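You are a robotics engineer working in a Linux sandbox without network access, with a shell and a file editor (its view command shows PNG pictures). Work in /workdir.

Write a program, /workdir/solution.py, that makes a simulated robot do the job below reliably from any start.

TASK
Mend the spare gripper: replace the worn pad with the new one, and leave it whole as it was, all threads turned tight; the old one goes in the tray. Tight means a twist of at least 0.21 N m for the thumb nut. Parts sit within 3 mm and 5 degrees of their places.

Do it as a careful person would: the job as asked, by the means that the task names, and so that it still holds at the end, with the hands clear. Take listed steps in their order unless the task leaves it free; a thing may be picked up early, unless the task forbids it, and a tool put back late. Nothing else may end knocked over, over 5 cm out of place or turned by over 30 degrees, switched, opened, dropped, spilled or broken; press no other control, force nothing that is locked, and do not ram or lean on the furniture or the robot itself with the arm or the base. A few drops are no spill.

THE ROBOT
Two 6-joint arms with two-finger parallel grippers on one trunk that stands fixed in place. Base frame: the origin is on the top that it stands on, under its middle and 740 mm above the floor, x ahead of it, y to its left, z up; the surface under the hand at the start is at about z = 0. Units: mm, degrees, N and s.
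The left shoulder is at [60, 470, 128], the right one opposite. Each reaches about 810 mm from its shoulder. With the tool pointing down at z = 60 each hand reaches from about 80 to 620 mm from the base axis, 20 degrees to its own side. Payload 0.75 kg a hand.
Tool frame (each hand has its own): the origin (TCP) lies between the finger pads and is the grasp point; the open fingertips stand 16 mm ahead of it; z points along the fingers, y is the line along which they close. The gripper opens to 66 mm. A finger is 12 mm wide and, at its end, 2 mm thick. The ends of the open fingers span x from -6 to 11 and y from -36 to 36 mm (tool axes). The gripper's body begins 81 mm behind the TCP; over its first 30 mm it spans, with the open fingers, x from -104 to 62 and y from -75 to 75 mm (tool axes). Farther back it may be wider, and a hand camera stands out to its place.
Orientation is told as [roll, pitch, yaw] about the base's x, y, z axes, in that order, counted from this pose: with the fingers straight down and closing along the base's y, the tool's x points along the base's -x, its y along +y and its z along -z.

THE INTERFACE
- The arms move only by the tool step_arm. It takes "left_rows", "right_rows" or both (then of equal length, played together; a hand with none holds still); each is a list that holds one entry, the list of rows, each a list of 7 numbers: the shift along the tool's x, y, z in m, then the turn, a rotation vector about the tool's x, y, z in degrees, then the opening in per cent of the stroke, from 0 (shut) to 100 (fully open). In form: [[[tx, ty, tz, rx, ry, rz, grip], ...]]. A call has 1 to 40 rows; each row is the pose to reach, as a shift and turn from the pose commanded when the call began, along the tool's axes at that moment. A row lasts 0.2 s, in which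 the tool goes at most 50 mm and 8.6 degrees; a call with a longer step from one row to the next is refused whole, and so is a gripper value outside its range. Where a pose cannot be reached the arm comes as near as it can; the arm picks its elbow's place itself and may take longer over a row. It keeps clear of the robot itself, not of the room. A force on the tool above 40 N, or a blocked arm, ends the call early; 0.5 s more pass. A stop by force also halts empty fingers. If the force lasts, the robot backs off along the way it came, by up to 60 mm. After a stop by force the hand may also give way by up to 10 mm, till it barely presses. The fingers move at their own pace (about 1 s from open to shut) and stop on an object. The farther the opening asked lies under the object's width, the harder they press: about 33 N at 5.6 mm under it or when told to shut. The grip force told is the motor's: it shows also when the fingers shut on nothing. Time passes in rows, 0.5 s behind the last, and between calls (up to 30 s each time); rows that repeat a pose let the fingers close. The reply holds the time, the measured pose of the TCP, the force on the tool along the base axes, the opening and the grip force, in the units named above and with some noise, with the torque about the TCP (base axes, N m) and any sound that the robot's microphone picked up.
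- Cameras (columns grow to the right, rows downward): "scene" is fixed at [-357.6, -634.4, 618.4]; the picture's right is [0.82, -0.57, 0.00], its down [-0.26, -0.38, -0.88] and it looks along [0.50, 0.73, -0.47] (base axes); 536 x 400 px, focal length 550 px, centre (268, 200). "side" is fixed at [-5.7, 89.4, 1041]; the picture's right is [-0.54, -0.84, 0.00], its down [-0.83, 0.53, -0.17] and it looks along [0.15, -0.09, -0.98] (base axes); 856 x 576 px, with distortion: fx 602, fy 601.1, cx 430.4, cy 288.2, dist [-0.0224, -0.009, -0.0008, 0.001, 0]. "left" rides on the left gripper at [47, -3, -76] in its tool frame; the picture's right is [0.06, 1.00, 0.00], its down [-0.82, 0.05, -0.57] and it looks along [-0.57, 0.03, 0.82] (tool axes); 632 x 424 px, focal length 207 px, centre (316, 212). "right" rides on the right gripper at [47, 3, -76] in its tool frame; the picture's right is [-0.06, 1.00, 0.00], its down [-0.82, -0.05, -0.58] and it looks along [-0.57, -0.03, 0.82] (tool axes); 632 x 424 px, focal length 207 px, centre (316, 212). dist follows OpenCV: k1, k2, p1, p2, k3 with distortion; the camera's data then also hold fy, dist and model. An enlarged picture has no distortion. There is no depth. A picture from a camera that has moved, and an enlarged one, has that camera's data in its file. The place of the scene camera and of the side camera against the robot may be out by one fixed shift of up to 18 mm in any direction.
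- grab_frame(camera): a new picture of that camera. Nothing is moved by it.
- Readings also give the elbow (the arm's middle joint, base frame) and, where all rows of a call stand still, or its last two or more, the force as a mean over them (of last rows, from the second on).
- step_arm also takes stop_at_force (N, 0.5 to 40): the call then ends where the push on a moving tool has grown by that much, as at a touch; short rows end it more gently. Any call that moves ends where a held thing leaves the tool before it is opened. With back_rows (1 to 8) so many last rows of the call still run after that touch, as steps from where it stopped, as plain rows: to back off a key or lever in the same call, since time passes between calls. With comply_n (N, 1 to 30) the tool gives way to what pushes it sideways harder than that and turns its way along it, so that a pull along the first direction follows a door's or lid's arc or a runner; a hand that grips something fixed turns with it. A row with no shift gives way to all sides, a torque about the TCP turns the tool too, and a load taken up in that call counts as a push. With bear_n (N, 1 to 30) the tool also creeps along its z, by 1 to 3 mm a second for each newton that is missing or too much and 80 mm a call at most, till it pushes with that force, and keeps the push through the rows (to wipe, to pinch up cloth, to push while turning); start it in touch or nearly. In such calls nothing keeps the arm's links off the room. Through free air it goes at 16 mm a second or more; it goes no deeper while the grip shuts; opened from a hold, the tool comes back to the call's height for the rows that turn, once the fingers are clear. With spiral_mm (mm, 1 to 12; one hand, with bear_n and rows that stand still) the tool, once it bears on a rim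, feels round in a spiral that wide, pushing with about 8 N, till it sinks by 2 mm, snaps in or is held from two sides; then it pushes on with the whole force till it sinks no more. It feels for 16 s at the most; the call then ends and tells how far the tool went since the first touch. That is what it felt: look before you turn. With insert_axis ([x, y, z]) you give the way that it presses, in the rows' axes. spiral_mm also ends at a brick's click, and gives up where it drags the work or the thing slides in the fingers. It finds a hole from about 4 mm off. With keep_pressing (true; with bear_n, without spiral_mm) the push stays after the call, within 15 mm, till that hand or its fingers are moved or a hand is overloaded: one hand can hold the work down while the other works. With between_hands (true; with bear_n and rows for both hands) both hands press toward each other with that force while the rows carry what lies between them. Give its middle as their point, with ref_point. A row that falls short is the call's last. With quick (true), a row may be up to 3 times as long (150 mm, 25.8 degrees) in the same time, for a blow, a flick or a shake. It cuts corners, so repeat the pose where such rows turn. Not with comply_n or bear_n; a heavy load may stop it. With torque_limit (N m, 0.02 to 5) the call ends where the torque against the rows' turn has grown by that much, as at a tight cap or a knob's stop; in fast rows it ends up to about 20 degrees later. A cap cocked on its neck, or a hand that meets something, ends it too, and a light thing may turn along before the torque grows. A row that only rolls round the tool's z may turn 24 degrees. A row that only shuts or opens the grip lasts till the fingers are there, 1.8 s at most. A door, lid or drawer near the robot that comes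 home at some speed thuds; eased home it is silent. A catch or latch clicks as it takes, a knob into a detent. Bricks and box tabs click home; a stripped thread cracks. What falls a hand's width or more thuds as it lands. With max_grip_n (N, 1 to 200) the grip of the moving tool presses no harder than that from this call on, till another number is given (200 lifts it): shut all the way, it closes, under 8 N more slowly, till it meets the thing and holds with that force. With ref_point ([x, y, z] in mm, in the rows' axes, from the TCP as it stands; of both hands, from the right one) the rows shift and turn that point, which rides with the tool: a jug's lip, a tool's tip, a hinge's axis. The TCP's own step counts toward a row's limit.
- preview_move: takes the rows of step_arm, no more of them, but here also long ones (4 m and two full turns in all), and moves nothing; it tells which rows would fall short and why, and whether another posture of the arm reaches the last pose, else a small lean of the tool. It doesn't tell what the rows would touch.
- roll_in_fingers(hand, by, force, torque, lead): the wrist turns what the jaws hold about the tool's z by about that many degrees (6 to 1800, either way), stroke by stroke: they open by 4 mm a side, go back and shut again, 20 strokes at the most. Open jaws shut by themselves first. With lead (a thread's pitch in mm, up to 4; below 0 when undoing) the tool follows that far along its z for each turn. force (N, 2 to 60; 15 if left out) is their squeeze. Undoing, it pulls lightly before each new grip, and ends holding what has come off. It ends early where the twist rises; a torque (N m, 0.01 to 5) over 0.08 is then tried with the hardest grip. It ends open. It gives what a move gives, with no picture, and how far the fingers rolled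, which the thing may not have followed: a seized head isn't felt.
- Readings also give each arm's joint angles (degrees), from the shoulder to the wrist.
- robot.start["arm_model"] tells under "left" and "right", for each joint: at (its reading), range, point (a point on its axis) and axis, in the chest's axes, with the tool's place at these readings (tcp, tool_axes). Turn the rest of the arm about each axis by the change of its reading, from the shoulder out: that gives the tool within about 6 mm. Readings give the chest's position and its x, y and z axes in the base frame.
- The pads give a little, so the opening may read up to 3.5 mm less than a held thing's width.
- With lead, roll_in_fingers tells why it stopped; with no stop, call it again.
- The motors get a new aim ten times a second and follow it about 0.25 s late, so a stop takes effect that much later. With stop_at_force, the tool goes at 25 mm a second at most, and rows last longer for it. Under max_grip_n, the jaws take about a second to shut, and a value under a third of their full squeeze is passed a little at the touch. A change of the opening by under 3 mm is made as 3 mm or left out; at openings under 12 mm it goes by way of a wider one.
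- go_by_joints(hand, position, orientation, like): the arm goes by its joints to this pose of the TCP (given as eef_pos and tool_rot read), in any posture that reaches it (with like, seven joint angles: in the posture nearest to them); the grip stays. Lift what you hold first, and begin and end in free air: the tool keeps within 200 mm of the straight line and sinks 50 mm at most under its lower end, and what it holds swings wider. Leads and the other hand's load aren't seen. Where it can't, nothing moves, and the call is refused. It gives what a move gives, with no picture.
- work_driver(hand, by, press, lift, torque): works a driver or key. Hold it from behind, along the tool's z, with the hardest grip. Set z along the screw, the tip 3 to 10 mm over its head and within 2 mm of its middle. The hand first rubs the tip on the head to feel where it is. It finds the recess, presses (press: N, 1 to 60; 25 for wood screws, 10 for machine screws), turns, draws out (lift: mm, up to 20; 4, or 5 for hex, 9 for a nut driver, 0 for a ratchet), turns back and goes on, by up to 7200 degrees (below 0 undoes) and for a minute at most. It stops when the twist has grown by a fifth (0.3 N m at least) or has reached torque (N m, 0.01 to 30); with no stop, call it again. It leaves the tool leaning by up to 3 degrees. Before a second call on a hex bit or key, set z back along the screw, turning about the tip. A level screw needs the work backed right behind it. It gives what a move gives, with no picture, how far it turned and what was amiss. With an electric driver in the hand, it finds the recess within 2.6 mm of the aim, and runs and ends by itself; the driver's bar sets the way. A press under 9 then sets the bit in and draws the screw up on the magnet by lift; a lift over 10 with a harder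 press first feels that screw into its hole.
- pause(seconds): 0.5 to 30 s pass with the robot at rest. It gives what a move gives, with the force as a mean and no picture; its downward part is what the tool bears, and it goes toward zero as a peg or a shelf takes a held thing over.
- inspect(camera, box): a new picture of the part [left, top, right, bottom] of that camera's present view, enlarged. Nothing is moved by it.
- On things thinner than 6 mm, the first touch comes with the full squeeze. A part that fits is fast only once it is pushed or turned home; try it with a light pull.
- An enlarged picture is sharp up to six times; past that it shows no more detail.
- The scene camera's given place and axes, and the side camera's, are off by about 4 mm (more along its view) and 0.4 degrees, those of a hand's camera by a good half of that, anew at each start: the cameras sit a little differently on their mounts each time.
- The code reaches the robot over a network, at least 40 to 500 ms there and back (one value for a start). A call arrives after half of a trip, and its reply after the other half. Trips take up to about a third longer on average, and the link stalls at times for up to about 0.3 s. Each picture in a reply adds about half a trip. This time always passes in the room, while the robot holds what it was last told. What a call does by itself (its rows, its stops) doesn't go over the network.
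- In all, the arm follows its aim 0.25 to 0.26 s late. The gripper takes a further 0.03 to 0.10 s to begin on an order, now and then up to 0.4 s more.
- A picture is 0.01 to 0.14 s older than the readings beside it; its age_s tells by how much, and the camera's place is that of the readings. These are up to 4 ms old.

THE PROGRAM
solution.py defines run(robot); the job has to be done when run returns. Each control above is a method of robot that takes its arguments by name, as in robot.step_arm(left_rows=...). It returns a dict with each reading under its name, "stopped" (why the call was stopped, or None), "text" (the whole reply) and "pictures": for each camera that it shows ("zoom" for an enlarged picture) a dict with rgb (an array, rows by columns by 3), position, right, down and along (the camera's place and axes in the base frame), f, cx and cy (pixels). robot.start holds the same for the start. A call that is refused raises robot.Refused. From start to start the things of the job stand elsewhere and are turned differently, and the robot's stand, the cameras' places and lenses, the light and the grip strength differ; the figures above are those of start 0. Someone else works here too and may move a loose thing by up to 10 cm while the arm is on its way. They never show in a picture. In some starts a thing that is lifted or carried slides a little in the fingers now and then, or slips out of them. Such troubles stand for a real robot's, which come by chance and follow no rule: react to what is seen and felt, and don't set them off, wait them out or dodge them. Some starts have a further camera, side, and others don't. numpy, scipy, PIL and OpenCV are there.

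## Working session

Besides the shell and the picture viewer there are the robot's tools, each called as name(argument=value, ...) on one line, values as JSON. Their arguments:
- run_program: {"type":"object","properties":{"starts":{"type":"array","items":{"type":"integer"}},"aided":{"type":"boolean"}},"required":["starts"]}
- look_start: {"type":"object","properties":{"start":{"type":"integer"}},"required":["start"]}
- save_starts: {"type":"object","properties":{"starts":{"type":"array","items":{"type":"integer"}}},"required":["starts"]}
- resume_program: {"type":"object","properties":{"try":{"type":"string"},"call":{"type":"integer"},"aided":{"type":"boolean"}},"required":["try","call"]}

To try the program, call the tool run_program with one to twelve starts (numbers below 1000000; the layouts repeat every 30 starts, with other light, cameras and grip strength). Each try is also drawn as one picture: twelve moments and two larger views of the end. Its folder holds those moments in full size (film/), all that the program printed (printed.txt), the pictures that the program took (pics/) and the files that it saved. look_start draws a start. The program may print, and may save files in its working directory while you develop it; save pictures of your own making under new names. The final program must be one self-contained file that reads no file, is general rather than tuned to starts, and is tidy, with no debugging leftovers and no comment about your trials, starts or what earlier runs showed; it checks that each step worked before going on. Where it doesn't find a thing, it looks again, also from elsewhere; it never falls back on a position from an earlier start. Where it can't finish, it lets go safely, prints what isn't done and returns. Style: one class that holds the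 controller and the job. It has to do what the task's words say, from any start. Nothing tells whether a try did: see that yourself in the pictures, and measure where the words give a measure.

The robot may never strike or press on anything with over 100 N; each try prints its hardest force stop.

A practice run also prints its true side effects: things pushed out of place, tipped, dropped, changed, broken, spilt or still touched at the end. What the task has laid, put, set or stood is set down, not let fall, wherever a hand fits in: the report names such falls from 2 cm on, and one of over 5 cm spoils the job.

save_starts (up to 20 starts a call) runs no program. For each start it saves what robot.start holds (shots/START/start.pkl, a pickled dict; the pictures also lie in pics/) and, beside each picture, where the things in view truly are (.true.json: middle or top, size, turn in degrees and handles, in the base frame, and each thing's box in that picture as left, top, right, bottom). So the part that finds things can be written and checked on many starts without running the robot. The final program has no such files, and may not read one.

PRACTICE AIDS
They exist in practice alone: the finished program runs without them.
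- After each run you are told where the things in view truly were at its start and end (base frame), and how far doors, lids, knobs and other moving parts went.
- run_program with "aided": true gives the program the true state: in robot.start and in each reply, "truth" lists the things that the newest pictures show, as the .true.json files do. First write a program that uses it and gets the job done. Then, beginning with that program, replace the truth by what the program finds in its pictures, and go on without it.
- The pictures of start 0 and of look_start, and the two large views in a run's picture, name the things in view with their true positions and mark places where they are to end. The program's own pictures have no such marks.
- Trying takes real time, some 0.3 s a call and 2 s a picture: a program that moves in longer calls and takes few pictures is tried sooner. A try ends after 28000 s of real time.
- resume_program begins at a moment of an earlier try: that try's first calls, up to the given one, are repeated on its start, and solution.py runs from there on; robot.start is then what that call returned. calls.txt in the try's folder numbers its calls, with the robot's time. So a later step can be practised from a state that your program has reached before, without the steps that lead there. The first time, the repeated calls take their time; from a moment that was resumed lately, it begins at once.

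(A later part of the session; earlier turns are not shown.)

```bash
cd /workdir && cat src/e_plan.py dev/wrap.py dev/chaos.py dev/full.py
```

```text
    # ------------------------------------------------------------ planning

    def shoulder(self, hand):
        return apply(self.chest, self.model[hand]["point"][1])

    def nearest(self, place):
        return min(HANDS, key=lambda hand: np.linalg.norm(place - self.shoulder(hand)))

    def outward(self, hand, T):
        """The level direction from the shoulder to a pose."""
        way = (T[:3, 3] - self.shoulder(hand)) * (1, 1, 0)
        return way / np.linalg.norm(way)

    def posture(self, hand, goal):
        """The true joint angles for a pose, if it leaves some joint range to spare and the arm clear of the trunk."""
        wrist = goal @ pose((0, 0, -200))
        if clearance(np.linspace(self.shoulder(hand), wrist[:3, 3], 30) * (1, 1, 0) + (0, 0, 300), ROBOT[2:3]) < 55:
            return None
        way = self.outward(hand, wrist)
        angles = np.array([np.degrees(np.arctan2(way[1], way[0])) * self.model[hand]["axis"][0][2], 10, 90, 0, 80, 0])
        T, J = self.forward(hand, angles)
        angles[5] = (yaw_of(goal) - yaw_of(T)) * np.sign(J[5, 5])
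        angles = self.solve(hand, goal, angles)
        if angles is None:
            return None
        angles[5] = (angles[5] + 180) % 360 - 180
        return angles if angles[2] > 20 and self.in_range(hand, angles, 4.0) else None

    def reaches(self, hand, goal):
        return self.posture(hand, goal) is not None

    def swing(self, hand, angles, goal, pace):
        """True joint angles to a pose with every joint turning evenly, at most pace mm apart; or None."""
        end = self.posture(hand, goal)
        if end is None:
            return None
        speeds = np.array([self.forward(hand, q)[1] @ (end - angles) for q in np.linspace(angles, end, 9)])
        count = int(1.5 * (np.linalg.norm(speeds.reshape(-1, 2, 3), axis=2) / (pace, 7.5)).max()) + 1
        return angles + np.outer(eased(count), end - angles)

    def aloft(self, hand, T, height):
        """The pose straight above T at a height, leaning outward as far as the arm's reach asks; or None."""
        T = at_height(T, max(height, T[2, 3]))
        axis = np.cross(self.outward(hand, T), (0, 0, 1))
        poses = (twist(np.r_[0, 0, 0, axis * lean], apply(T, TIP)) @ T for lean in range(0, 41, 5))
        return next((T for T in poses if self.reaches(hand, T)), None)

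    def bulk(self, hand):
        """Points on the hand and on what it holds, in the tool frame."""
        points = hand_points(max(self.now[hand + "_opening"], self.opening[hand]))
        if hand in self.held:
            name, in_hand = self.held[hand]
            points = np.vstack([points, *(s["samples"][::8] for s in moved(PARTS[name]["shape"], in_hand))])
        return points

    def over(self, hand, place, yaw, height):
        """The pose that looks down on a place from a height, if the hand has room there; or None."""
        T = self.aloft(hand, downward(place * (1, 1, 0), yaw), height)
        return T if T is not None and clearance(apply(T, self.bulk(hand)), self.obstacles()) > 20 else None

    def viewpoints(self, hand, place):
        """Tool poses that give the hand's camera a clear sight of a place, best first."""
        found, around, shifts = [], place + 22 * np.vstack([np.eye(3)[:2], -np.eye(3)[:2]]), range(-120, 121, 30)
        for turn, x, y in itertools.product((0, 180, 90, -90), shifts, shifts):
            T = self.over(hand, place + (x, y, 0), yaw_of(self.tool(hand)) + turn, max(place[2] + 95, 160))
            if T is not None:
                view = dict(self.lens[hand], pose=T @ self.mount[hand])
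                pixels, depths = project(view, around), apply(inv(view["pose"]), around)[:, 2]
                inside = (pixels > 25).all() and (pixels < np.subtract(view["rgb"].shape[1::-1], 25)).all()
                hidden = cast(view, pixels, moved(finger_shape(STROKE), T) + self.obstacles())[0] < depths - 25
                if inside and hidden.sum() < 3:
                    away = np.linalg.norm((view["pose"][:3, 3] - place)[:2])
                    found.append((-abs(away - 55) - 40 * hidden.sum() - 30 * (turn != 0), T))
        return [T for _, T in ranked(found)]

    def route(self, hand, goal):
        """Send the other hand out of the way, and plan a path to a pose that keeps clear of everything known."""
        other = HANDS[hand == "left"]
        if goal is not OUTLOOKS[hand][0] and np.linalg.norm(gap(OUTLOOKS[other][0], self.tool(other))[:3]) > 60:
            self.go_home(other)
        angles, here = self.angles(hand) + self.zero[hand], self.tool(hand)
        points, solids = self.bulk(hand), [LOW_THINGS] + (ROBOT if self.rig is None else self.obstacles())
        margins = [min(15, *(clearance(apply(T, points), [s]) - 3 for T in (here, goal))) for s in solids]
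        routes = [[(self.path, goal)]]
        for height, detour, across in itertools.product((130, 190, 230, 290, 340), (0, 1), (self.path, self.swing)):
            front = pose((210, (here[1, 3] + goal[1, 3]) / 2, height), goal[:3, :3])
            stops = [(self.path, here)] + [(across, front)] * detour + [(across, goal)]
            routes.append([(way, self.aloft(hand, T, height)) for way, T in stops] + [(self.path, goal)])
        for route in routes:
            path = [angles]
            for way, stop in route:
                leg = None if stop is None else way(hand, path[-1], stop, 25 if hand in self.held else 40)
                if leg is None:
                    break
                swept = np.vstack([apply(self.forward(hand, q)[0], points) for q in (*leg, *(leg[1:] + leg[:-1]) / 2)])
                if any(clearance(swept, [s]) < margin for s, margin in zip(solids, margins)):
                    break
                path += list(leg[1:]) if np.abs(leg[-1] - leg[0]).max() > 0.05 else []
            else:
        return None

    def travel(self, hand, goal):
        path = self.route(hand, goal)
        if path is None:
            raise Trouble(f"the {hand} hand has no clear way to {goal[:3, 3].round()}")
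        if len(path) > 1:
            self.run_free(hand, path)

    def room(self, hand, name, T, hold, least, solids, spare=16):
        """How many mm more than least the open hand keeps from solids as it comes to grip a part at T; or 0."""
        goal, opening = T @ hold, finger_gap(name, hold) + spare
        if np.linalg.norm(goal[:3, 3] - self.shoulder(hand)) > 780 or not clears_table(goal, opening):
            return 0
        points = hand_points(opening)
        room = clearance(apply(goal, np.vstack([points, points - (0, 0, STANDOFF)])), solids) - least
        return room if room > 0 and all(self.reaches(hand, raised(goal, z)) for z in (0, 40)) else 0

    def widest(self, name, goal, *openings):
        """The first of some openings that leaves the hand at a pose clear of all but a part; else the last."""
        solids = self.obstacles(name)
        return next((wide for wide in openings if clearance(apply(goal, hand_points(wide)), solids) > 2), openings[-1])

    def holds(self, name, T):
        """The grasps of a part at T that have the fingers level with each other, as (awkwardness, grasp)."""
        spin = np.degrees(np.arctan2(T[2, 1], T[2, 0])) if name == "nut" and abs(T[2, 2]) < 0.98 else 0
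        found = []
        for yaw, tilt in itertools.product(PARTS[name]["yaws"], range(-180, 180, 15)):
            hold = grasp(name, yaw + spin, tilt)
            goal, lean = T @ hold, 180 - tilt_of(T @ hold)
            if abs(goal[2, 1]) < 0.3 and lean < 53:
                points = hand_points(finger_gap(name, hold) + 16)
                lowest = apply(goal, points[points[:, 2] > 0])[:, 2].min()
                hold = inv(T) @ raised(goal, np.clip(3 - lowest, 0, 4))
                if clearance(apply(hold, points), PARTS[name]["shape"]) > 1.5:
                    found.append((0.2 * lean + 0.2 * (40 - finger_gap(name, hold)) + 0.5 * (yaw != 90), hold))
        return sorted(found, key=lambda entry: entry[0])

    def grips(self, name, T, least, spare=16):
        """The ways to pick up a part at T, best first, as (hand, grasp)."""
        found, solids = [], self.obstacles(name)
        for hand, (awkward, hold) in itertools.product(HANDS, self.holds(name, T)):
            room = self.room(hand, name, T, hold, least, solids, spare)
            if room:
                away = self.off_stand(hand, T @ hold)
                found.append((min(room, 10) - awkward + 3 * (away < 25) - away / 500, hand, hold))
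        return [(hand, hold) for _, hand, hold in ranked(found)]

    def off_stand(self, hand, goal):
        """How far, in mm and degrees together, the hand is from where it looks before it goes to a pose."""
        return np.linalg.norm(gap(goal @ pose((0, 0, -STANDOFF)), self.tool(hand)))

    def suits(self, hand, name, hold):
        """Whether a part can be put where it belongs with this hand and grasp."""
        if name == "worn pad":
            return "tray" not in self.loose or self.tray_place(hand, hold) is not None
        if name == "nut":
            off_axis = np.hypot(*apply(inv(hold), PARTS[name]["grip"])[:2])
            return hand == self.main and tilt_of(hold) > 175 and off_axis < 2.8
        seat = self.rig @ pose(PARTS[name]["seat"])
        return self.room(hand, name, seat, hold, 0.5, self.obstacles(name)) > 0

    def tray_place(self, hand, hold):
        """The worn pad's pose in the middle of the tray, with the fingers opening along its length; or None."""
        tray, solids = self.loose["tray"], self.obstacles("worn pad")
        for rest in sorted(PAD["rests"], key=lambda rest: (pose(turn=rest) @ hold)[2, 2]):
            for yaw in (90, -90, 0, 180):
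                yaw += yaw_of(tray) - yaw_of(pose(turn=rest) @ hold)
                T = resting("worn pad", rest, tray[:3, 3] + (0, 0, 4), yaw)
                if self.room(hand, "worn pad", T, hold, 4, solids):
                    return T
        return None

    def spots(self, name, radius):
        """Places on the table that were seen to be bare all round."""
        disc = cv2.getStructuringElement(cv2.MORPH_ELLIPSE, (2 * (radius // 10) + 1,) * 2)
        bare = cv2.erode(self.free.reshape(GROUND_SHAPE).astype(np.uint8), disc, borderValue=0).ravel() > 0
        solids = self.obstacles(name)
        return [p for p in GROUND[bare & (GROUND[:, 0] % 20 == 0) & (GROUND[:, 1] % 20 == 0)]
                if clearance(p[None] + (0, 0, 5), solids) > radius]

    def stances(self, name, hold):
        """The ways in which a grasp can set a part on the table, as (cost, rest it comes to, turn when let go)."""
        found, spins = [], np.array([90, -90]) - yaw_of(hold) if name == "nut" else [0]
        for rest, off, spin in itertools.product(PARTS[name]["rests"], (0, 10, -10, 20, -20), spins):
            rest = pose(turn=rest) @ level((0, 0, 0), spin)
            turn = rest @ pose(turn=off * hold[:3, 1])
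            goal = resting(name, turn[:3, :3], (0, 0, 2)) @ hold
            if abs(goal[2, 1]) < 0.2 and clears_table(goal, finger_gap(name, hold) + 16):
                found.append((round(tilt_of(rest)) + abs(off), rest[:3, :3], turn[:3, :3]))
        return sorted(found, key=lambda stance: stance[0])

    def worker(self, name):
        """The hand that is nearest to where a part belongs."""
        return self.nearest(self.loose["tray"][:3, 3]) if name == "worn pad" and "tray" in self.loose else self.main

    def onward(self, name, rest):
        """A few grasps that can take a part from a rest to its place, or at least to a more upright rest."""
        holds = (hold for _, hold in self.holds(name, resting(name, rest)) if self.suits(self.worker(name), name, hold)
                 or any(cost < tilt_of(rest) - 15 for cost, *_ in self.stances(name, hold)))
        return list(itertools.islice(holds, 6))

    def placing(self, hand, name, hold, rest, turn):
        """Where a grasp can set a part down in a stance so that the work can go on from there; or None."""
        solids, wish, wanted = self.obstacles(name), apply(self.rig, (-110, -90, 0)), self.onward(name, rest)
        for radius, least in ((50, 25), (40, 12), (30, 5)):
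            spots = [p for p in self.spots(name, radius) if np.linalg.norm(p - self.shoulder(hand)) < 660]
            for spot in sorted(spots, key=lambda p: np.linalg.norm(p - wish))[:60]:
                for yaw in np.array([90, 0, -90, 180, 45, -45, 135, -135]) - yaw_of(turn @ hold[:3, :3]):
                    T, later = resting(name, turn, spot, yaw), resting(name, rest, spot, yaw)
                    if self.room(hand, name, raised(T, 2), hold, least, solids) and (not wanted or any(
                            self.room(self.worker(name), name, later, other, least, solids) for other in wanted)):
                        return T
        return None

    def dragging(self, name, T):
        """How shut fingers on top of a part can draw it into the open, as (hand, their pose on it, its new pose)."""
        solids, shape, top = self.obstacles(name), moved(PARTS[name]["shape"], T), middle_of(name, T)
        roof = shape[0]["planes"][shape[0]["planes"][:, 2] > 0.01]
        top[2] = (-(roof[:, :2] @ top[:2] + roof[:, 3]) / roof[:, 2]).min()
        points, shifts = points_on(shape), [apply(level((0, 0, 0), yaw), (length, 0, 0))
                                            for yaw in range(0, 360, 15) for length in (35, 70)]
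        least = min(clearance(points, solids), 4) - 2
        shifts = [shift for shift in shifts if top[0] + shift[0] > 0
                  and clearance(np.vstack([points + t * shift for t in (0.15, 0.4, 0.7, 1)]), solids) > least]
        goals = ranked((-abs(lean) - self.off_stand(hand, goal) / 10, hand, goal) for hand in HANDS
                       for lean in (0, 15, -15, 30, -30, 45) for yaw in range(0, 360, 30)
                       for goal in [level(top, yaw) @ pose(turn=(0, 180 + lean, 0)) @ pose(-TIP)])
        for shift in sorted(shifts, key=lambda shift: -clearance(top[None] + shift, solids)):
            for _, hand, goal in goals:
                stops = (goal @ pose((0, 0, -STANDOFF)), goal, pose(shift / 2) @ goal, pose(shift) @ goal)
                if all(clears_table(at, 0) and clearance(apply(at, hand_points(0)), solids) > 4
                       and self.reaches(hand, at) for at in stops):
                    return hand, inv(T) @ goal, pose(shift) @ T
        return None

    def next_move(self, name):
        """How to go on with a loose part: whether to grip or drag it, the hand, its pose on the part, and where to.

        A part that is gripped has no such place if the grasp suits the place where it belongs.
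        """
        T = self.loose[name]
        for least, spare in ((4, 16), (1.5, 8), (-3, 8)):
            drag = self.dragging(name, T) if least < 0 else None
            if drag is not None:
                return False, *drag
            grips = self.grips(name, T, least, spare)
            for hand, hold in grips:
                if self.suits(hand, name, hold):
                    return True, hand, hold, None
            options = [(*stance, hand, hold) for hand, hold in grips for stance in self.stances(name, hold)]
            for _, rest, turn, hand, hold in sorted(options, key=lambda option: option[0])[:12]:
                place = self.placing(hand, name, hold, rest, turn)
                if place is not None:
                    return True, hand, hold, place
        del self.loose[name]
        raise Trouble(f"the {name} lies where neither hand can take it")


# ================================================================ development wrapper
import builtins, pickle, time
np.set_printoptions(precision=2, suppress=True, linewidth=170)
T0 = time.time()
_LOG = open('log.txt', 'w')
def log(*a): builtins.print(*a, file=_LOG, flush=True)
def print(*a): (log(*a) if str(a[0]).startswith('Trying') else builtins.print(*a))
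class TooLong(Exception): pass
class Dev(Mender):
    def __init__(self, robot):
        self.rec = []; self.npic = 0; self.ncall = 0
        super().__init__(robot)
    def call(self, control, **arguments):
        r = super().call(control, **arguments)
        self.ncall += 1
        if self.ncall > 900: log('FAILED too long'); raise TooLong
        self.rec.append((control, arguments, {k: v for k, v in r.items() if k != 'pictures'}))
        return r
    def show(self, hand, tag=''):
        r = self.now
        T = self.tool(hand)
        log(tag, 'c', self.ncall, 't', r['time'], 'tool', T[:3, 3], 'yaw %.1f' % yaw_of(T), 'lag', self.aim[hand] - self.angles(hand), 'F', r[hand + '_wrist_force'], r[hand + '_moment'], 'g', r[hand + '_opening'], r[hand + '_finger_force'], r['stopped'])
    def truth(self, name, pick=min):
        return pick([t for t in self.now['truth'] if t['name'] == name], key=lambda t: t['centre'][1])
    def checkpoint(self, name):
        d = {k: v for k, v in self.__dict__.items() if k not in ('robot', 'rec')}
        pickle.dump(d, open('cp_%s_%d.pkl' % (name, self.ncall), 'wb')); log('=== checkpoint', name, self.ncall, 't', self.now['time'], 'real %.0f' % (time.time() - T0))
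    @classmethod
    def restore(cls, robot, path):
        m = cls.__new__(cls); m.__dict__.update(pickle.load(open(path, 'rb'))); m.robot = robot; m.rec = []; m.now.update(robot.start); return m
    def settle(self, hand, goal, point=TIP, **kw):
        n = self.ncall; super().settle(hand, goal, point, **kw)
        log('  settle', self.ncall - n, gap(goal @ pose(point), self.tool(hand) @ pose(point)))
    def lower(self, hand, goal, force, *a, **kw):
        n = self.ncall; r = super().lower(hand, goal, force, *a, **kw)
        log('  lower', self.ncall - n, gap(goal, self.tool(hand)), 'F', self.now[hand + '_wrist_force'], self.now['stopped']); return r
    def sink(self, hand, floor, force):
        n = self.ncall; T = self.tool(hand); super().sink(hand, floor, force)
        log('  sink', self.ncall - n, gap(self.tool(hand) @ pose(TIP), T @ pose(TIP)), 'over floor %.1f' % (self.tool(hand)[2, 3] - floor), 'F', self.now[hand + '_wrist_force'])
    def sight(self, hand, name):
        ok = super().sight(hand, name); T = self.loose.get(name); log('  sight', hand, name, None if T is None else (T[:3, 3], 'yaw %.1f tilt %.1f' % (yaw_of(T), tilt_of(T))))
        if T is not None: self.tr(name, T)
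        return ok
    def refine(self, views, name, guess, lean):
        s, T = super().refine(views, name, guess, lean); QUIET or log('  fit refine %.2f' % s); self.scores.append(round(s, 2)); return s, T
    scores = []
    def locate(self, hand, name, place):
        self.scores = []; t = time.process_time(); ok = super().locate(hand, name, place); T = self.loose.get(name)
        log('  locate', name, place, None if T is None else (middle_of(name, T), 'yaw %.1f tilt %.1f' % (yaw_of(T), tilt_of(T))), len(self.scores) // 2, [float(s) for s in sorted(self.scores[1::2])[::-1][:4]], 'cpu %.0f' % (time.process_time() - t), 'fit', NF[0])
        self.tr(name, T if ok else pose(place)); return ok
    def make_out(self, name, views, masks, close):
        d = {k: v for k, v in self.__dict__.items() if k not in ('robot', 'rec', 'lens')}; d['now'] = {k: v for k, v in self.now.items() if k != 'pictures'}
        global QUIET; QUIET = True
        try: s, T = super().make_out(name, views, masks, close)
        finally: QUIET = False
        pickle.dump((d, name, views, masks, close, s, T), open('mo_%d.pkl' % self.ncall, 'wb'))
        fit(close, PARTS[name]['shape'], T, TABLE + self.obstacles(name), [1e-3] * 6, (0, 0, 0), 2); log('  make_out %.2f' % s)
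        return s, T
    def note(self, name, views):
        r = super().note(name, views)
        if r: T = self.loose[name]; log('  note', name, T[:3, 3], 'yaw %.1f tilt %.1f' % (yaw_of(T), tilt_of(T)))
        return r
    def next_move(self, name):
        t = time.process_time(); gr, h, g, p = r = super().next_move(name); log('  next_grip', name, h, 'GRIP' if gr else 'DRAG', '%.0fs' % (time.process_time() - t), 'yaw %.0f tilt %.0f' % (yaw_of(g), 180 - tilt_of(g)), None if p is None else (p[:3, 3], 'tilt %.0f' % tilt_of(p))); return r
    def at_seat(self, view, rig, name):
        e = super().at_seat(view, rig, name); log('  at_seat', name, e); return e
    def turn_nut(self, hand, by, step, **kw):
        r = super().turn_nut(hand, by, step, **kw); log('  turn', by, 'rise %.2f' % self.rise, 'F', self.now[hand + '_wrist_force'], 'M', self.now[hand + '_moment'][2], 'g', self.now[hand + '_opening'], self.now[hand + '_finger_force']); return r
    def comes_free(self, hand):
        r = super().comes_free(hand); log('  free?', r, [x[2].get(hand + '_wrist_force') for x in self.rec[-2:]]); return r
    def step(self):
        self.nstep = getattr(self, 'nstep', 0) + 1
        self.checkpoint('s%02d' % self.nstep); log('STEP', self.on_rig, 'held', {h: n for h, (n, _) in self.held.items()}, 'loose', {n: T[:3, 3].round().tolist() for n, T in self.loose.items()}, 'binned', self.binned())
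        try: return super().step()
        except Trouble as e: log('TROUBLE', self.ncall, e); self.checkpoint('t%02d' % self.nstep); raise
    def sight_held(self, hand):
        ok = super().sight_held(hand); n, T = self.held[hand]
        log('  held', ok, n, apply(inv(T), TIP), 'tool z in part', T[2, :3], 'open', self.now[hand + '_opening']); self.tr(n, self.tool(hand) @ T); return ok
    def tr(self, n, T):
        if not self.now.get('truth'): return
        c = apply(T, {'nut': (0, 0, 9), 'keeper': (0, 6, 5), 'tray': (0, 0, 15)}.get(n, (0, -6.5, 26)))
        L = [t for t in self.now['truth'] if t['name'] == {'nut': 'thumb nut', 'keeper': 'pad keeper'}.get(n, n) and 'centre' in t]
        if L:
            t = min(L, key=lambda t: np.linalg.norm(t['centre'] - c))
            log('     truth', n, t['centre'], t['yaw'], t['tilt'], 'mine-true', c - t['centre'], 'yaw %.1f tilt %.1f' % ((yaw_of(T) - 90 - t['yaw'] + 180) % 360 - 180, tilt_of(T)))
    def gauge_joints(self, view, rig):
        super().gauge_joints(view, rig); log('  zero', view['hand'], self.zero[view['hand']], 'rig', self.rig[:2, 3], '%.2f' % yaw_of(self.rig))
    chaos = 0
    def carry(self, hand, name, T):
        super().carry(hand, name, T); self.left_to_go = None
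        if self.chaos and self.rng.random() < 0.6:
            self.left_to_go = self.rng.uniform(25, 110) if self.rng.random() < 0.85 else self.rng.uniform(110, 250)
    def send(self, hand, rows, aim, **kw):
        if self.chaos and hand in self.held and self.left_to_go is not None and 'bear_n' not in kw:
            P = np.vstack([np.zeros(3), np.array(rows)[:, :3] * 1000]); d = np.cumsum(np.linalg.norm(np.diff(P, axis=0), axis=1))
            if d[-1] > self.left_to_go:
                k = int(np.argmax(d > self.left_to_go)); self.chaos -= 1; self.left_to_go = None; name = self.held.pop(hand)[0]
                R = [list(map(float, r)) for r in rows] + [list(map(float, rows[-1]))] * 3; g = 100 * (self.now[hand + '_opening'] + 8) / 66
                self.call('step_arm', **{hand + '_rows': [[r + [0 if i < k else g] for i, r in enumerate(R[:k + 3][:40])]]})
                self.call('step_arm', **{hand + '_rows': [[[0, 0, 0, 0, 0, 0, 0]] * 2]})
                last = R[:k + 3][:40][-1]; T = self.forward(hand, self.aim[hand])[0] @ pose(np.multiply(last[:3], 1000), last[3:])
                self.aim[hand] = self.solve(hand, T, self.angles(hand)); self.active = hand
                log('DROP', name, self.tool(hand)[:3, 3]); raise Trouble(f'the {name} has slipped (let fall)')
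            self.left_to_go -= d[-1]
        r = super().send(hand, rows, aim, **kw)
        if r: log('  STOP', self.ncall, r, self.now[hand + '_wrist_force'])
        tail = self.now['text'].split('chest axes')[-1].split('\n', 1)[1:]
        if tail and tail[0].strip() and tail[0].strip() != r: log('  TEXT', self.ncall, tail[0].strip()[:300])
        return r
    def save(self):
        pickle.dump(self.rec, open('rec.pkl', 'wb'))


_rw = right_way
def right_way(views, name, T):
    r = _rw(views, name, T)
    if 'twin' in PARTS[name] and not QUIET:
        twin = T @ twist(np.r_[0, 0, 0, PARTS[name]["twin"]], np.array(PARTS[name]["middle"]))
        log('  holes', name, '%.2f %.2f' % tuple(sum(holes_missed(v, name, a) for v in views) for a in (T, twin)), 'tilt %.0f' % tilt_of(T), 'FLIP' if r is not T else '')
    return r
_fit = fit
NF = [0]; QUIET = False
def fit(views, solids, guess, others, spread, centre, reach, slack=0.0):
    T, share = _fit(views, solids, guess, others, spread, centre, reach, slack)
    if QUIET: return T, share
    NF[0] += 1
    ims = []
    for v in views:
        im = np.ascontiguousarray(np.clip((v['rgb'][:, :, ::-1] / 255.) ** 0.75 * 280, 0, 255).astype(np.uint8))
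        for TT, col in ((guess, (0, 0, 255)), (T, (0, 255, 0))):
            P, n, st = outline(v, moved(solids, TT), others)
            for u in project(v, P) if len(P) else []: cv2.circle(im, (int((u[0] - .5) * 8), int((u[1] - .5) * 8)), 4, col, -1, cv2.LINE_AA, 3)
        cv2.putText(im, '%d %.2f' % (NF[0], share), (4, 16), 0, .5, (0, 255, 255))
        ims.append(cv2.resize(im, (632, 424)) if im.shape[:2] != (424, 632) else im)
    cv2.imwrite('fit%03d.jpg' % NF[0], np.hstack(ims), [1, 88])
    c = pose(centre)
    log('  fit', NF[0], 'share %.2f' % share, 'moved', gap(T @ c, guess @ c), 'at', T[:3, 3], 'yaw %.1f tilt %.1f' % (yaw_of(T), tilt_of(T)))
    return T, share
def run(robot):
    m = Dev(robot); m.chaos = 5; m.rng = np.random.default_rng(int(abs(np.sum(m.now['left_eef_pos'])) * 10) + SEED); m.left_to_go = None
    try:
        m.work()
        for h in HANDS: m.go_home(h)
        print('done'); log('DONE')
    except (Trouble, TooLong) as e: print('not done', e); log('FAILED', e)
    finally: m.save()
SEED = 0
def run(robot):
    m = Dev(robot)
    try:
        m.work()
        for h in HANDS: m.go_home(h)
        print('done'); log('DONE')
    except (Trouble, TooLong) as e: print('not done', e); log('FAILED', e)
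    finally: m.save()
```

```bash
cd /workdir && cat src/f_job.py
```

```text
    # ------------------------------------------------------------ handling

    def take(self, hand, name, T, hold):
        """From above it, grip the part that was just seen at T, and lift it."""
        goal = T @ hold
        self.opening[hand] = self.widest(name, goal, *finger_gap(name, hold) + np.array([16, 12, 8]))
        self.move(hand, goal @ pose((0, 0, (inv(goal) @ self.tool(hand))[2, 3] + 2)), 10)
        if self.follow(hand, self.way_to(hand, goal, 5), stop_at_force=15)[0]:
            if np.linalg.norm(gap(goal, self.tool(hand))[:3]) > 3:
                raise Trouble(f"the fingers met something on their way to the {name}")
        else:
            self.settle(hand, goal, side=0.9)
        self.close_on(hand, name, finger_gap(name, hold))
        self.carry(hand, name, T)
        for _ in range(3):
            short = T[2, 3] + 40 - (self.tool(hand) @ self.held[hand][1])[2, 3]
            if short > 7 and self.follow(hand, self.way_up(hand, short), stop_at_force=25)[0]:
                self.set_fingers(hand, 0)
                self.follow(hand, self.way_to(hand, goal, 5), stop_at_force=15)
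                self.release(hand)
                raise Trouble(f"the {name} is stuck")
            if short <= 7 or not self.sight_held(hand):
                return

    def close_on(self, hand, name, width):
        if not width - 4.5 < self.set_fingers(hand, 0) < width + 2:
            raise Trouble(f"the fingers did not close on the {name}")

    def carry(self, hand, name, T):
        """Count the part that was gripped at T as held; the fingers have centred it and set it square."""
        in_hand = inv(self.tool(hand)) @ T
        across, grip = in_hand[1, :3], apply(in_hand, PARTS[name]["grip"])
        across = across * ((1, 1, 0) if name == "nut" else np.abs(across) > 0.7)
        in_hand = twist(np.r_[0, -grip[1], 0, np.degrees(np.cross(in_hand[:3, :3] @ across, (0, 1, 0)))], grip) @ in_hand
        self.held[hand], self.sure = (name, in_hand), True
        self.loose.pop(name, None)
        self.on_rig = [other for other in self.on_rig if other != name]

    def way_up(self, hand, height):
        T = self.tool(hand)
        over = self.aloft(hand, T, T[2, 3] + height)
        return self.way_to(hand, raised(T, height) if over is None else over, 6)

    def lift(self, hand, height):
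        self.run_free(hand, self.way_up(hand, height))

    def release(self, hand):
        name, in_hand = self.held.pop(hand)
        self.set_fingers(hand, finger_gap(name, inv(in_hand)) + 14)

    def hover(self, hand, T, height):
        """Carry the held part to above a pose."""
        goal = T @ inv(self.held[hand][1])
        over = self.aloft(hand, goal, goal[2, 3] + height)
        self.travel(hand, raised(goal, height) if over is None else over)

    def set_down(self, hand, T):
        """From above it, set the held part down at a pose."""
        name, sure = self.held[hand][0], self.sight_held(hand)
        goal = T @ inv(self.held[hand][1])
        self.move(hand, raised(goal, 12 if sure else 35), 12)
        self.lower(hand, goal, 3.5)
        if sure and self.tool(hand)[2, 3] > goal[2, 3] + 8:
            raise Trouble(f"something is in the way of the {name}")
        if sure and (tilt_of(T) < 1 or name == "worn pad"):
            self.loose[name] = at_height(self.tool(hand) @ self.held[hand][1], T[2, 3])
        self.release(hand)
        self.lift(hand, 50)

    def park(self, hand, T=None):
        """Set the held part down on the table, at T if that is still bare."""
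        name, in_hand = self.held[hand]
        as_held = (self.tool(hand) @ in_hand)[:3, :3]
        for _ in range(3):
            for _, rest, turn in self.stances(name, inv(in_hand))[:6] + [(0, as_held, as_held)]:
                T = self.placing(hand, name, inv(in_hand), rest, turn) if T is None else T
            if T is None:
                break
            self.hover(hand, T, 65)
            self.review(self.with_load(self.look(hand)))
            if clearance(apply(T @ inv(in_hand), self.bulk(hand)), self.obstacles()) > 3:
                return self.set_down(hand, T)
            T = None
        raise Trouble(f"there is no room on the table for the {name}")

    def fetch(self, name):
        """Go to a loose part and, if it is still there, pick it up or bring it into a better position for that."""
        if name == "nut" and self.on_stud(self.loose[name]):
            self.rise = np.clip(self.loose.pop(name)[2, 3] - PARTS[name]["seat"][2], 0, THREAD)
            self.on_rig.append(name)
            return self.undo_nut(self.main)
        _, hand, hold, _ = self.next_move(name)
        stand = self.loose[name] @ hold @ pose((0, 0, -STANDOFF))
        self.opening[hand] = self.widest(name, stand, STROKE, 56, 46, 36, 24)
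        self.travel(hand, stand)
        if not self.sight(hand, name):
            return
        T, (gripped, chosen, hold, place) = self.loose[name], self.next_move(name)
        if chosen != hand or self.off_stand(hand, T @ hold) > 25:
            return
        if not gripped:
            return self.drag(hand, name, T @ hold, place @ hold)
        self.take(hand, name, T, hold)
        if place is not None:
            self.park(hand, place)

    def drag(self, hand, name, start, end):
        """Press the shut fingers on a part, and draw it along."""
        del self.loose[name]
        self.set_fingers(hand, 0)
        self.move(hand, start @ pose((0, 0, -12)), 8)
        self.lower(hand, start, 4)
        end = at_height(end, self.tool(hand)[2, 3])
        self.follow(hand, self.way_to(hand, end, 5), bear_n=5, insert_axis=self.down(hand))
        self.lift(hand, 45)

    def on_stud(self, T):
        x, y, z = apply(inv(self.rig) @ T, (0, 0, 0)) - PARTS["nut"]["seat"]
        return np.hypot(x, y) < 4 and abs(z) < THREAD + 4 and tilt_of(T) < 10 and "keeper" in self.on_rig

    def search(self, name):
        """Look for a thing, first round the hand that moved last, then over the spare gripper and the whole table."""
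        here, jaw, tried = self.tool(self.active)[:3, 3], apply(self.rig, JAW_MIDDLE), []
        near = [(hand, place + (0, -40 * side, 0), 90 * side, 230) for side in (1, -1)
                for hand, place in ((self.active, here), (self.main, jaw))]
        far = [(hand, T[:3, 3], yaw_of(T), T[2, 3]) for pair in zip(*OUTLOOKS.values()) for hand, T in zip(HANDS, pair)]
        for hand, *outlook in near + far:
            if hand not in self.held:
                self.opening[hand] = STROKE
            if not self.go_to(hand, self.over(hand, *outlook)):
                continue
            view = self.with_load(self.look(hand))
            if name == "tray" and self.note(name, [view]):
                return
            for place, _ in self.traces(view, name, 0.5) if name != "tray" else ():
                if all(np.linalg.norm(place - other) > 35 for other in tried):
                    tried.append(place)
                    if self.locate(hand, name, place):
                        return
        raise Trouble(f"the {name} was not found")

    def go_to(self, hand, goal):
        """Bring the hand to a pose, if there is one and a way to it; tells whether that worked."""
        path = None if goal is None else self.route(hand, goal)
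        return path is not None and not (len(path) > 1 and self.follow(hand, path)[0])

    def go_home(self, hand):
        self.travel(hand, OUTLOOKS[hand][0])

    def visit_rig(self, hand, place):
        """Bring the tool to a pose in the spare gripper's frame; returns that frame as seen from there, and the view."""
        self.travel(hand, self.rig @ place)
        rig, views = self.sight_rig(hand)
        self.gauge_joints(views[-1], rig)
        view = self.posed(views[-1])
        return view["tool"] @ inv(views[-1]["tool"]) @ rig, view

    # ------------------------------------------------------------ the nut

    def wind(self, hand, angle):
        """Roll the wrist to an angle from the middle of its range."""
        self.roll(hand, angle - self.aim[hand][5] * self.roll_sign(hand))

    def nut_pose(self, rig):
        return raised(rig @ pose(PARTS["nut"]["seat"]), self.rise)

    def reach_nut(self, hand):
        """Put the open fingers round the nut on its stud; returns the spare gripper's frame."""
        hold = self.nut_pose(np.eye(4)) @ grasp("nut")
        self.opening[hand] = 44
        rig, _ = self.visit_rig(hand, raised(hold, 25))
        self.move(hand, rig @ hold, 5)
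        return rig

    def grip_nut(self, hand, rig, angle):
        """Grip the nut on its stud afresh, with the wrist at an angle."""
        self.set_fingers(hand, 42)
        self.wind(hand, angle)
        self.settle(hand, self.nut_pose(rig) @ grasp("nut", yaw_of(inv(rig) @ self.tool(hand))), side=1.5)
        self.close_on(hand, "nut", 30)

    def turn_nut(self, hand, by, step, **options):
        """Turn the gripped nut, clockwise for more than 0; returns why the turn was stopped, or None."""
        before = self.angles(hand)[5]
        stopped = self.roll(hand, by, step, **options)
        turns = (self.angles(hand)[5] - before) * self.roll_sign(hand) / 360
        self.rise = min(self.rise - turns * PITCH, THREAD)
        return stopped

    def comes_free(self, hand):
        """Pull lightly on what is gripped, and tell whether it follows."""
        aim, T = self.aim[hand], self.tool(hand)
        self.follow(hand, self.way_to(hand, raised(T, 4), 4))
        if self.bearing(hand) > -5 and self.tool(hand)[2, 3] > T[2, 3] + 1:
            return True
        self.play(hand, [aim])
        return False

    def undo_nut(self, hand):
        self.visit_rig(hand, downward((-20, 20, 200), 50))
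        rig = self.reach_nut(hand)
        for _ in range(14):
            self.grip_nut(hand, rig, SWEEP / 2)
            in_hand = inv(self.tool(hand)) @ self.nut_pose(rig)
            self.turn_nut(hand, -SWEEP, 24)
            if self.rise > THREAD - 2 and self.comes_free(hand):
                self.carry(hand, "nut", self.tool(hand) @ in_hand)
                return self.lift(hand, 30)
        raise Trouble("the nut does not come off")

    def start_nut(self, hand):
        """Set the held nut on the stud, and turn it until the thread holds it."""
        self.travel(hand, self.rig @ downward((0, 0, 150), 90))
        self.wind(hand, -SWEEP / 2)
        in_hand = self.held[hand][1]
        self.held[hand] = "nut", in_hand @ level((0, 0, 0), -yaw_of(inv(self.rig) @ self.tool(hand) @ in_hand))
        goal = self.line_up(hand)
        self.sink(hand, goal[2, 3] + THREAD - 4, 6)
        if self.tool(hand)[2, 3] < goal[2, 3] + THREAD - 4:
            raise Trouble("the nut has missed the stud")
        self.rise = THREAD
        if self.turn_nut(hand, SWEEP, 12, torque_limit=0.15) or self.comes_free(hand):
            self.wind(hand, -SWEEP / 2)
            raise Trouble("the nut has not taken the thread")
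        self.release(hand)
        self.on_rig.append("nut")
        self.lift(hand, 25)

    def tighten_nut(self, hand):
        rig, drags, jams = self.reach_nut(hand), [], 0
        for _ in range(12):
            self.grip_nut(hand, rig, -SWEEP / 2)
            if not self.turn_nut(hand, SWEEP, 12, torque_limit=0.12):
                drags.append(self.now[hand + "_moment"][2])
            elif self.rise > 2.5:
                jams += 1
            elif self.twist_home(hand, rig, np.clip(np.median(drags or [0]), 0.08, 0.2) + TWIST):
                self.set_fingers(hand, 44)
                self.lift(hand, 30)
                self.rise = 0.0
                self.check_seat(hand, "nut")
                self.tight = True
                return
            self.rise = max(self.rise, 0)
            if jams > 2:
                break
        self.on_rig.remove("nut")
        raise Trouble("the nut does not run down and get tight")

    def twist_home(self, hand, rig, wanted):
        """Turn the nut on in small steps, and tell whether it has taken the wanted twist."""
        self.grip_nut(hand, rig, -SWEEP / 4)
        twists = [0.0, 0.0]
        for _ in range(16):
            self.turn_nut(hand, 2.5, 2.5)
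            twists.append(self.now[hand + "_moment"][2])
            if np.mean(twists[-2:]) > wanted:
                return True
        return np.median(twists[-5:]) > wanted - 0.07

    # ------------------------------------------------------------ the other steps

    def survey(self):
        """Look the table over, and gauge the cameras and arms on the way."""
        views = []
        for hand in HANDS:
            self.go_home(hand)
        for hand in ("right", "left"):
            for k, outlook in enumerate(OUTLOOKS[hand]):
                sighted = any(sighting[0] == hand for sighting in self.sightings)
                if k > 2 and sighted and hand in self.gauged:
                    break
                self.travel(hand, outlook)
                if hand not in self.gauged:
                    self.gauge_camera(hand)
                views.append(self.look(hand))
                rig = self.find_rig(views[-1]) if hand in self.gauged else None
                if rig is not None:
                    self.gauge_joints(views[-1], rig)
        if len({sighting[0] for sighting in self.sightings}) < 2:
            raise Trouble("the spare gripper was not found")
        self.main = self.nearest(self.rig[:3, 3])
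        views = [self.posed(view) for view in views]
        self.leaflet = self.find_leaflet(views)
        self.free = np.any([on_ground(view, colour_mask(view, "table"), GROUND) for view in views], axis=0)
        for name in ("tray", "new pad"):
            self.note(name, views)

    def take_off(self, name):
        """Lift the keeper or a pad off the jaw."""
        seat = pose(PARTS[name]["seat"])
        grips = [(hand, hold) for hand, hold in self.grips(name, self.rig @ seat, 0.5) if abs(hold[0, 1]) > 0.9]
        if not grips:
            raise Trouble(f"the {name} is out of reach")
        hand, hold = min(grips, key=lambda grip: (not self.suits(grip[0], name, grip[1]), grip[0] != self.main))
        self.opening[hand] = finger_gap(name, hold) + 16
        rig, _ = self.visit_rig(hand, seat @ hold @ pose((0, 0, -37)))
        self.take(hand, name, rig @ seat, hold)

    def sight_tray(self, hand):
        """Look at the tray from above."""
        for _ in range(3):
            if "tray" not in self.loose:
                self.search("tray")
            before = self.loose["tray"][:3, 3]
            if not self.go_to(hand, self.over(hand, before + (0, 40, 0), 90, 170)):
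                break
            if self.sight(hand, "tray") and np.linalg.norm(self.loose["tray"][:3, 3] - before) < 45:
                return
        raise Trouble("the tray is not to be seen")

    def discard(self, hand):
        """Set the held worn pad down in the tray."""
        T = None
        if "tray" not in self.loose or self.suits(hand, "worn pad", inv(self.held[hand][1])):
            self.sight_tray(hand)
            T = self.tray_place(hand, inv(self.held[hand][1]))
        if T is None:
            return self.park(hand)
        self.hover(hand, T, 60)
        self.set_down(hand, T)
        self.check_tray(hand)

    def in_tray(self, place):
        return "tray" in self.loose and (np.abs(apply(inv(self.loose["tray"]), place)) < (56, 46, 45)).all()

    def binned(self):
        return "worn pad" in self.loose and self.in_tray(middle_of("worn pad", self.loose["worn pad"]))

    def check_tray(self, hand):
        """Look whether the worn pad is in the tray."""
        self.opening[hand] = STROKE
        self.sight_tray(hand)
        if not any(self.in_tray(place) for place, _ in self.traces(self.look(hand), "worn pad", 0.5)):
            self.loose.pop("worn pad", None)
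            raise Trouble("the worn pad does not show in the tray")

    def line_up(self, hand):
        """Bring the held part just above its place on the jaw; returns the tool's pose with the part at its seat."""
        name, in_hand = self.held[hand]
        part, seat = PARTS[name], pose(PARTS[name]["seat"])
        rig, _ = self.visit_rig(hand, raised(seat, part["entry"] + 12) @ inv(in_hand))
        if not self.sight_held(hand) or not self.suits(hand, name, inv(self.held[hand][1])):
            raise Trouble(f"the {name} has slid in the fingers")
        in_hand = self.held[hand][1]
        goal = rig @ seat @ inv(in_hand)
        self.move(hand, raised(goal, part["entry"] + 4), 4)
        self.settle(hand, raised(goal, part["entry"] + 4), apply(in_hand, part["nose"]), side=0.45, height=2)
        return goal

    def put_on(self, hand):
        """Slide the held pad or keeper down to its seat."""
        name = self.held[hand][0]
        goal = self.line_up(hand)
        inside = goal[2, 3] + PARTS[name]["entry"] - 4
        self.sink(hand, inside, 8)
        if self.tool(hand)[2, 3] > inside + 1:
            self.send(hand, np.zeros((5, 6)), self.aim[hand], bear_n=8, spiral_mm=3, insert_axis=self.down(hand))
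        if self.tool(hand)[2, 3] < inside + 2:
            self.lower(hand, goal, 7)
        if self.tool(hand)[2, 3] > goal[2, 3] + 2.5:
            raise Trouble(f"the {name} does not go down to its seat")
        self.release(hand)
        self.on_rig.append(name)
        self.lift(hand, 40)
        self.check_seat(hand, name)

    def check_seat(self, hand, name):
        """Look whether the part that was put on last is at its seat; if not, it has to be found anew."""
        for place in (inv(self.rig) @ self.tool(hand), downward((10, 30, 160), 90)):
            rig, view = self.visit_rig(hand, place)
            if self.at_seat(view, rig, name):
                return
        self.on_rig.remove(name)
        raise Trouble(f"the {name} is not at its seat")

    # ------------------------------------------------------------ the job

    def step(self):
        """Do what the state of the work asks for next; returns whether the job is done."""
        stripped = "worn pad" not in self.on_rig
        missing = [name for name in ("new pad", "keeper", "nut") if name not in self.on_rig]
        lost = [name for name in reversed(PARTS) if name not in self.on_rig and name not in self.loose]
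        in_way = [name for name, T in self.loose.items() if middle_of(name, T)[2] > 50
                  or name not in ("tray", "worn pad") and self.in_tray(middle_of(name, T))]
        if self.held:
            (hand, (name, in_hand)), = self.held.items()
            if name == "worn pad":
                self.discard(hand)
            elif not (stripped and name == missing[0] and self.sure and self.suits(hand, name, inv(in_hand))):
                self.park(hand)
            elif name == "nut":
                self.start_nut(hand)
            else:
                self.put_on(hand)
        elif lost:
            self.search(lost[0])
        elif in_way:
            self.fetch(max(in_way, key=lambda name: middle_of(name, self.loose[name])[2]))
        elif not stripped:
            self.undo_nut(self.main) if "nut" in self.on_rig else self.take_off(self.on_rig[-1])
        elif not self.binned():
            self.fetch("worn pad")
        elif missing:
            self.fetch(missing[0])
        elif not self.tight:
            self.tighten_nut(self.main)
        else:
            self.check_tray(self.nearest(self.loose["tray"][:3, 3]))
            return True
        return False

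    def recover(self):
        """After a step has failed: find out whether the hand still holds its part, and get it clear."""
        hand = self.active
        if hand in self.held:
            self.set_fingers(hand, 0)
        elif self.opening[hand] < STROKE:
            self.set_fingers(hand, min(max(self.now[hand + "_opening"] + 12, self.opening[hand]), STROKE))
        if self.tool(hand)[2, 3] < 180:
            self.lift(hand, 45)

    def work(self):
        self.survey()
        troubles, upset = [], False
        for _ in range(120):
            try:
                if upset:
                    upset = False
                    self.recover()
                if self.step():
                    return
            except Trouble as trouble:
                troubles, upset = troubles + [str(trouble)], True
                if len(troubles) > 25 or troubles[-5:].count(troubles[-1]) == 5 and "slipped" not in troubles[-1]:
                    raise
                print(f"Trying again: {trouble}.")
        raise Trouble("too many steps were needed")
```

run_program(starts=[2,23,25], aided=true)

```text
start 2: the program ran to its end; ended at 1147 s after 585 calls; force stops 0; side effects: none; picture: runs/023_start2/film.png
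truly, at the start (base frame, mm): finger pad middle [270.0, 124.0, 88.0], turned 90.0 degrees; pad keeper middle [270.0, 162.0, 93.0], turned 90.0 degrees; new pad middle [135.0, 52.0, 26.0], turned -46.0 degrees; pad keeper middle [270.0, -22.0, 93.0], turned -90.0 degrees; thumb nut middle [270.0, 168.0, 107.0], turned -90.0 degrees; thumb nut middle [270.0, -28.0, 107.0], turned -90.0 degrees; worn pad middle [270.0, 16.0, 88.0], turned -90.0 degrees; scrap tray top [151.0, -179.0, 4.0], turned -89.0 degrees; leaflet middle [469.0, -28.0, 133.0], turned -91.0 degrees; tray middle [151.0, -179.0, 15.0], turned -89.0 degrees
truly, at the end (base frame, mm): finger pad middle [270.0, 124.0, 88.0], turned 90.0 degrees; pad keeper middle [270.0, 162.0, 93.0], turned 90.0 degrees; new pad middle [270.0, 16.0, 88.0], turned -90.0 degrees; pad keeper middle [270.0, -22.0, 93.0], turned -90.0 degrees; thumb nut middle [270.0, 168.0, 107.0], turned -90.0 degrees; thumb nut middle [270.0, -28.0, 107.0], turned 146.0 degrees; worn pad middle [152.0, -190.0, 30.0], turned 2.0 degrees; scrap tray top [151.0, -179.0, 4.0], turned -89.0 degrees; tray middle [151.0, -179.0, 15.0], turned -89.0 degrees
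done

start 23: the program ran to its end; ended at 1120 s after 568 calls; force stops 0; side effects: none; picture: runs/023_start23/film.png
truly, at the start (base frame, mm): finger pad middle [220.0, 74.0, 88.0], turned 90.0 degrees; pad keeper middle [220.0, 112.0, 93.0], turned 90.0 degrees; new pad middle [254.0, 256.0, 26.0], turned 156.0 degrees; pad keeper middle [220.0, -72.0, 93.0], turned -90.0 degrees; thumb nut middle [220.0, 118.0, 107.0], turned -90.0 degrees; thumb nut middle [220.0, -78.0, 107.0], turned -90.0 degrees; worn pad middle [220.0, -34.0, 88.0], turned -90.0 degrees; scrap tray top [256.0, -242.0, 4.0], turned -112.0 degrees; leaflet middle [493.0, -7.0, 133.0], turned -105.0 degrees; tray middle [256.0, -242.0, 15.0], turned -112.0 degrees
truly, at the end (base frame, mm): finger pad middle [220.0, 74.0, 88.0], turned 90.0 degrees; pad keeper middle [220.0, 112.0, 93.0], turned 90.0 degrees; new pad middle [220.0, -34.0, 88.0], turned -91.0 degrees; pad keeper middle [220.0, -72.0, 93.0], turned -90.0 degrees; thumb nut middle [220.0, 118.0, 107.0], turned -90.0 degrees; thumb nut middle [220.0, -78.0, 107.0], turned -7.0 degrees; worn pad middle [255.0, -241.0, 18.0], turned 159.0 degrees; scrap tray top [256.0, -242.0, 4.0], turned -112.0 degrees; tray middle [256.0, -242.0, 15.0], turned -112.0 degrees
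done

start 25: the program ran to its end; ended at 1358 s after 585 calls; force stops 0; side effects: none; picture: runs/023_start25/film.png
truly, at the start (base frame, mm): finger pad middle [270.0, 24.0, 88.0], turned 90.0 degrees; pad keeper middle [270.0, 62.0, 93.0], turned 90.0 degrees; new pad middle [200.0, 182.0, 26.0], turned 144.0 degrees; pad keeper middle [270.0, -122.0, 93.0], turned -90.0 degrees; thumb nut middle [270.0, 68.0, 107.0], turned -90.0 degrees; thumb nut middle [270.0, -128.0, 107.0], turned -90.0 degrees; worn pad middle [270.0, -84.0, 88.0], turned -90.0 degrees; scrap tray top [190.0, -258.0, 4.0], turned -99.0 degrees; leaflet middle [553.0, -78.0, 133.0], turned -87.0 degrees; tray middle [190.0, -258.0, 15.0], turned -99.0 degrees
truly, at the end (base frame, mm): finger pad middle [270.0, 24.0, 88.0], turned 90.0 degrees; pad keeper middle [270.0, 62.0, 93.0], turned 90.0 degrees; new pad middle [270.0, -85.0, 88.0], turned -90.0 degrees; pad keeper middle [270.0, -122.0, 93.0], turned -90.0 degrees; thumb nut middle [270.0, 68.0, 107.0], turned -90.0 degrees; thumb nut middle [4.0, -61.0, 9.0], turned 92.0 degrees; worn pad middle [202.0, -256.0, 24.0], turned 73.0 degrees; scrap tray top [206.0, -260.0, 4.0], turned -110.0 degrees; tray middle [206.0, -260.0, 15.0], turned -110.0 degrees
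not done the right hand cannot reach [   7. -110.  102.]
```

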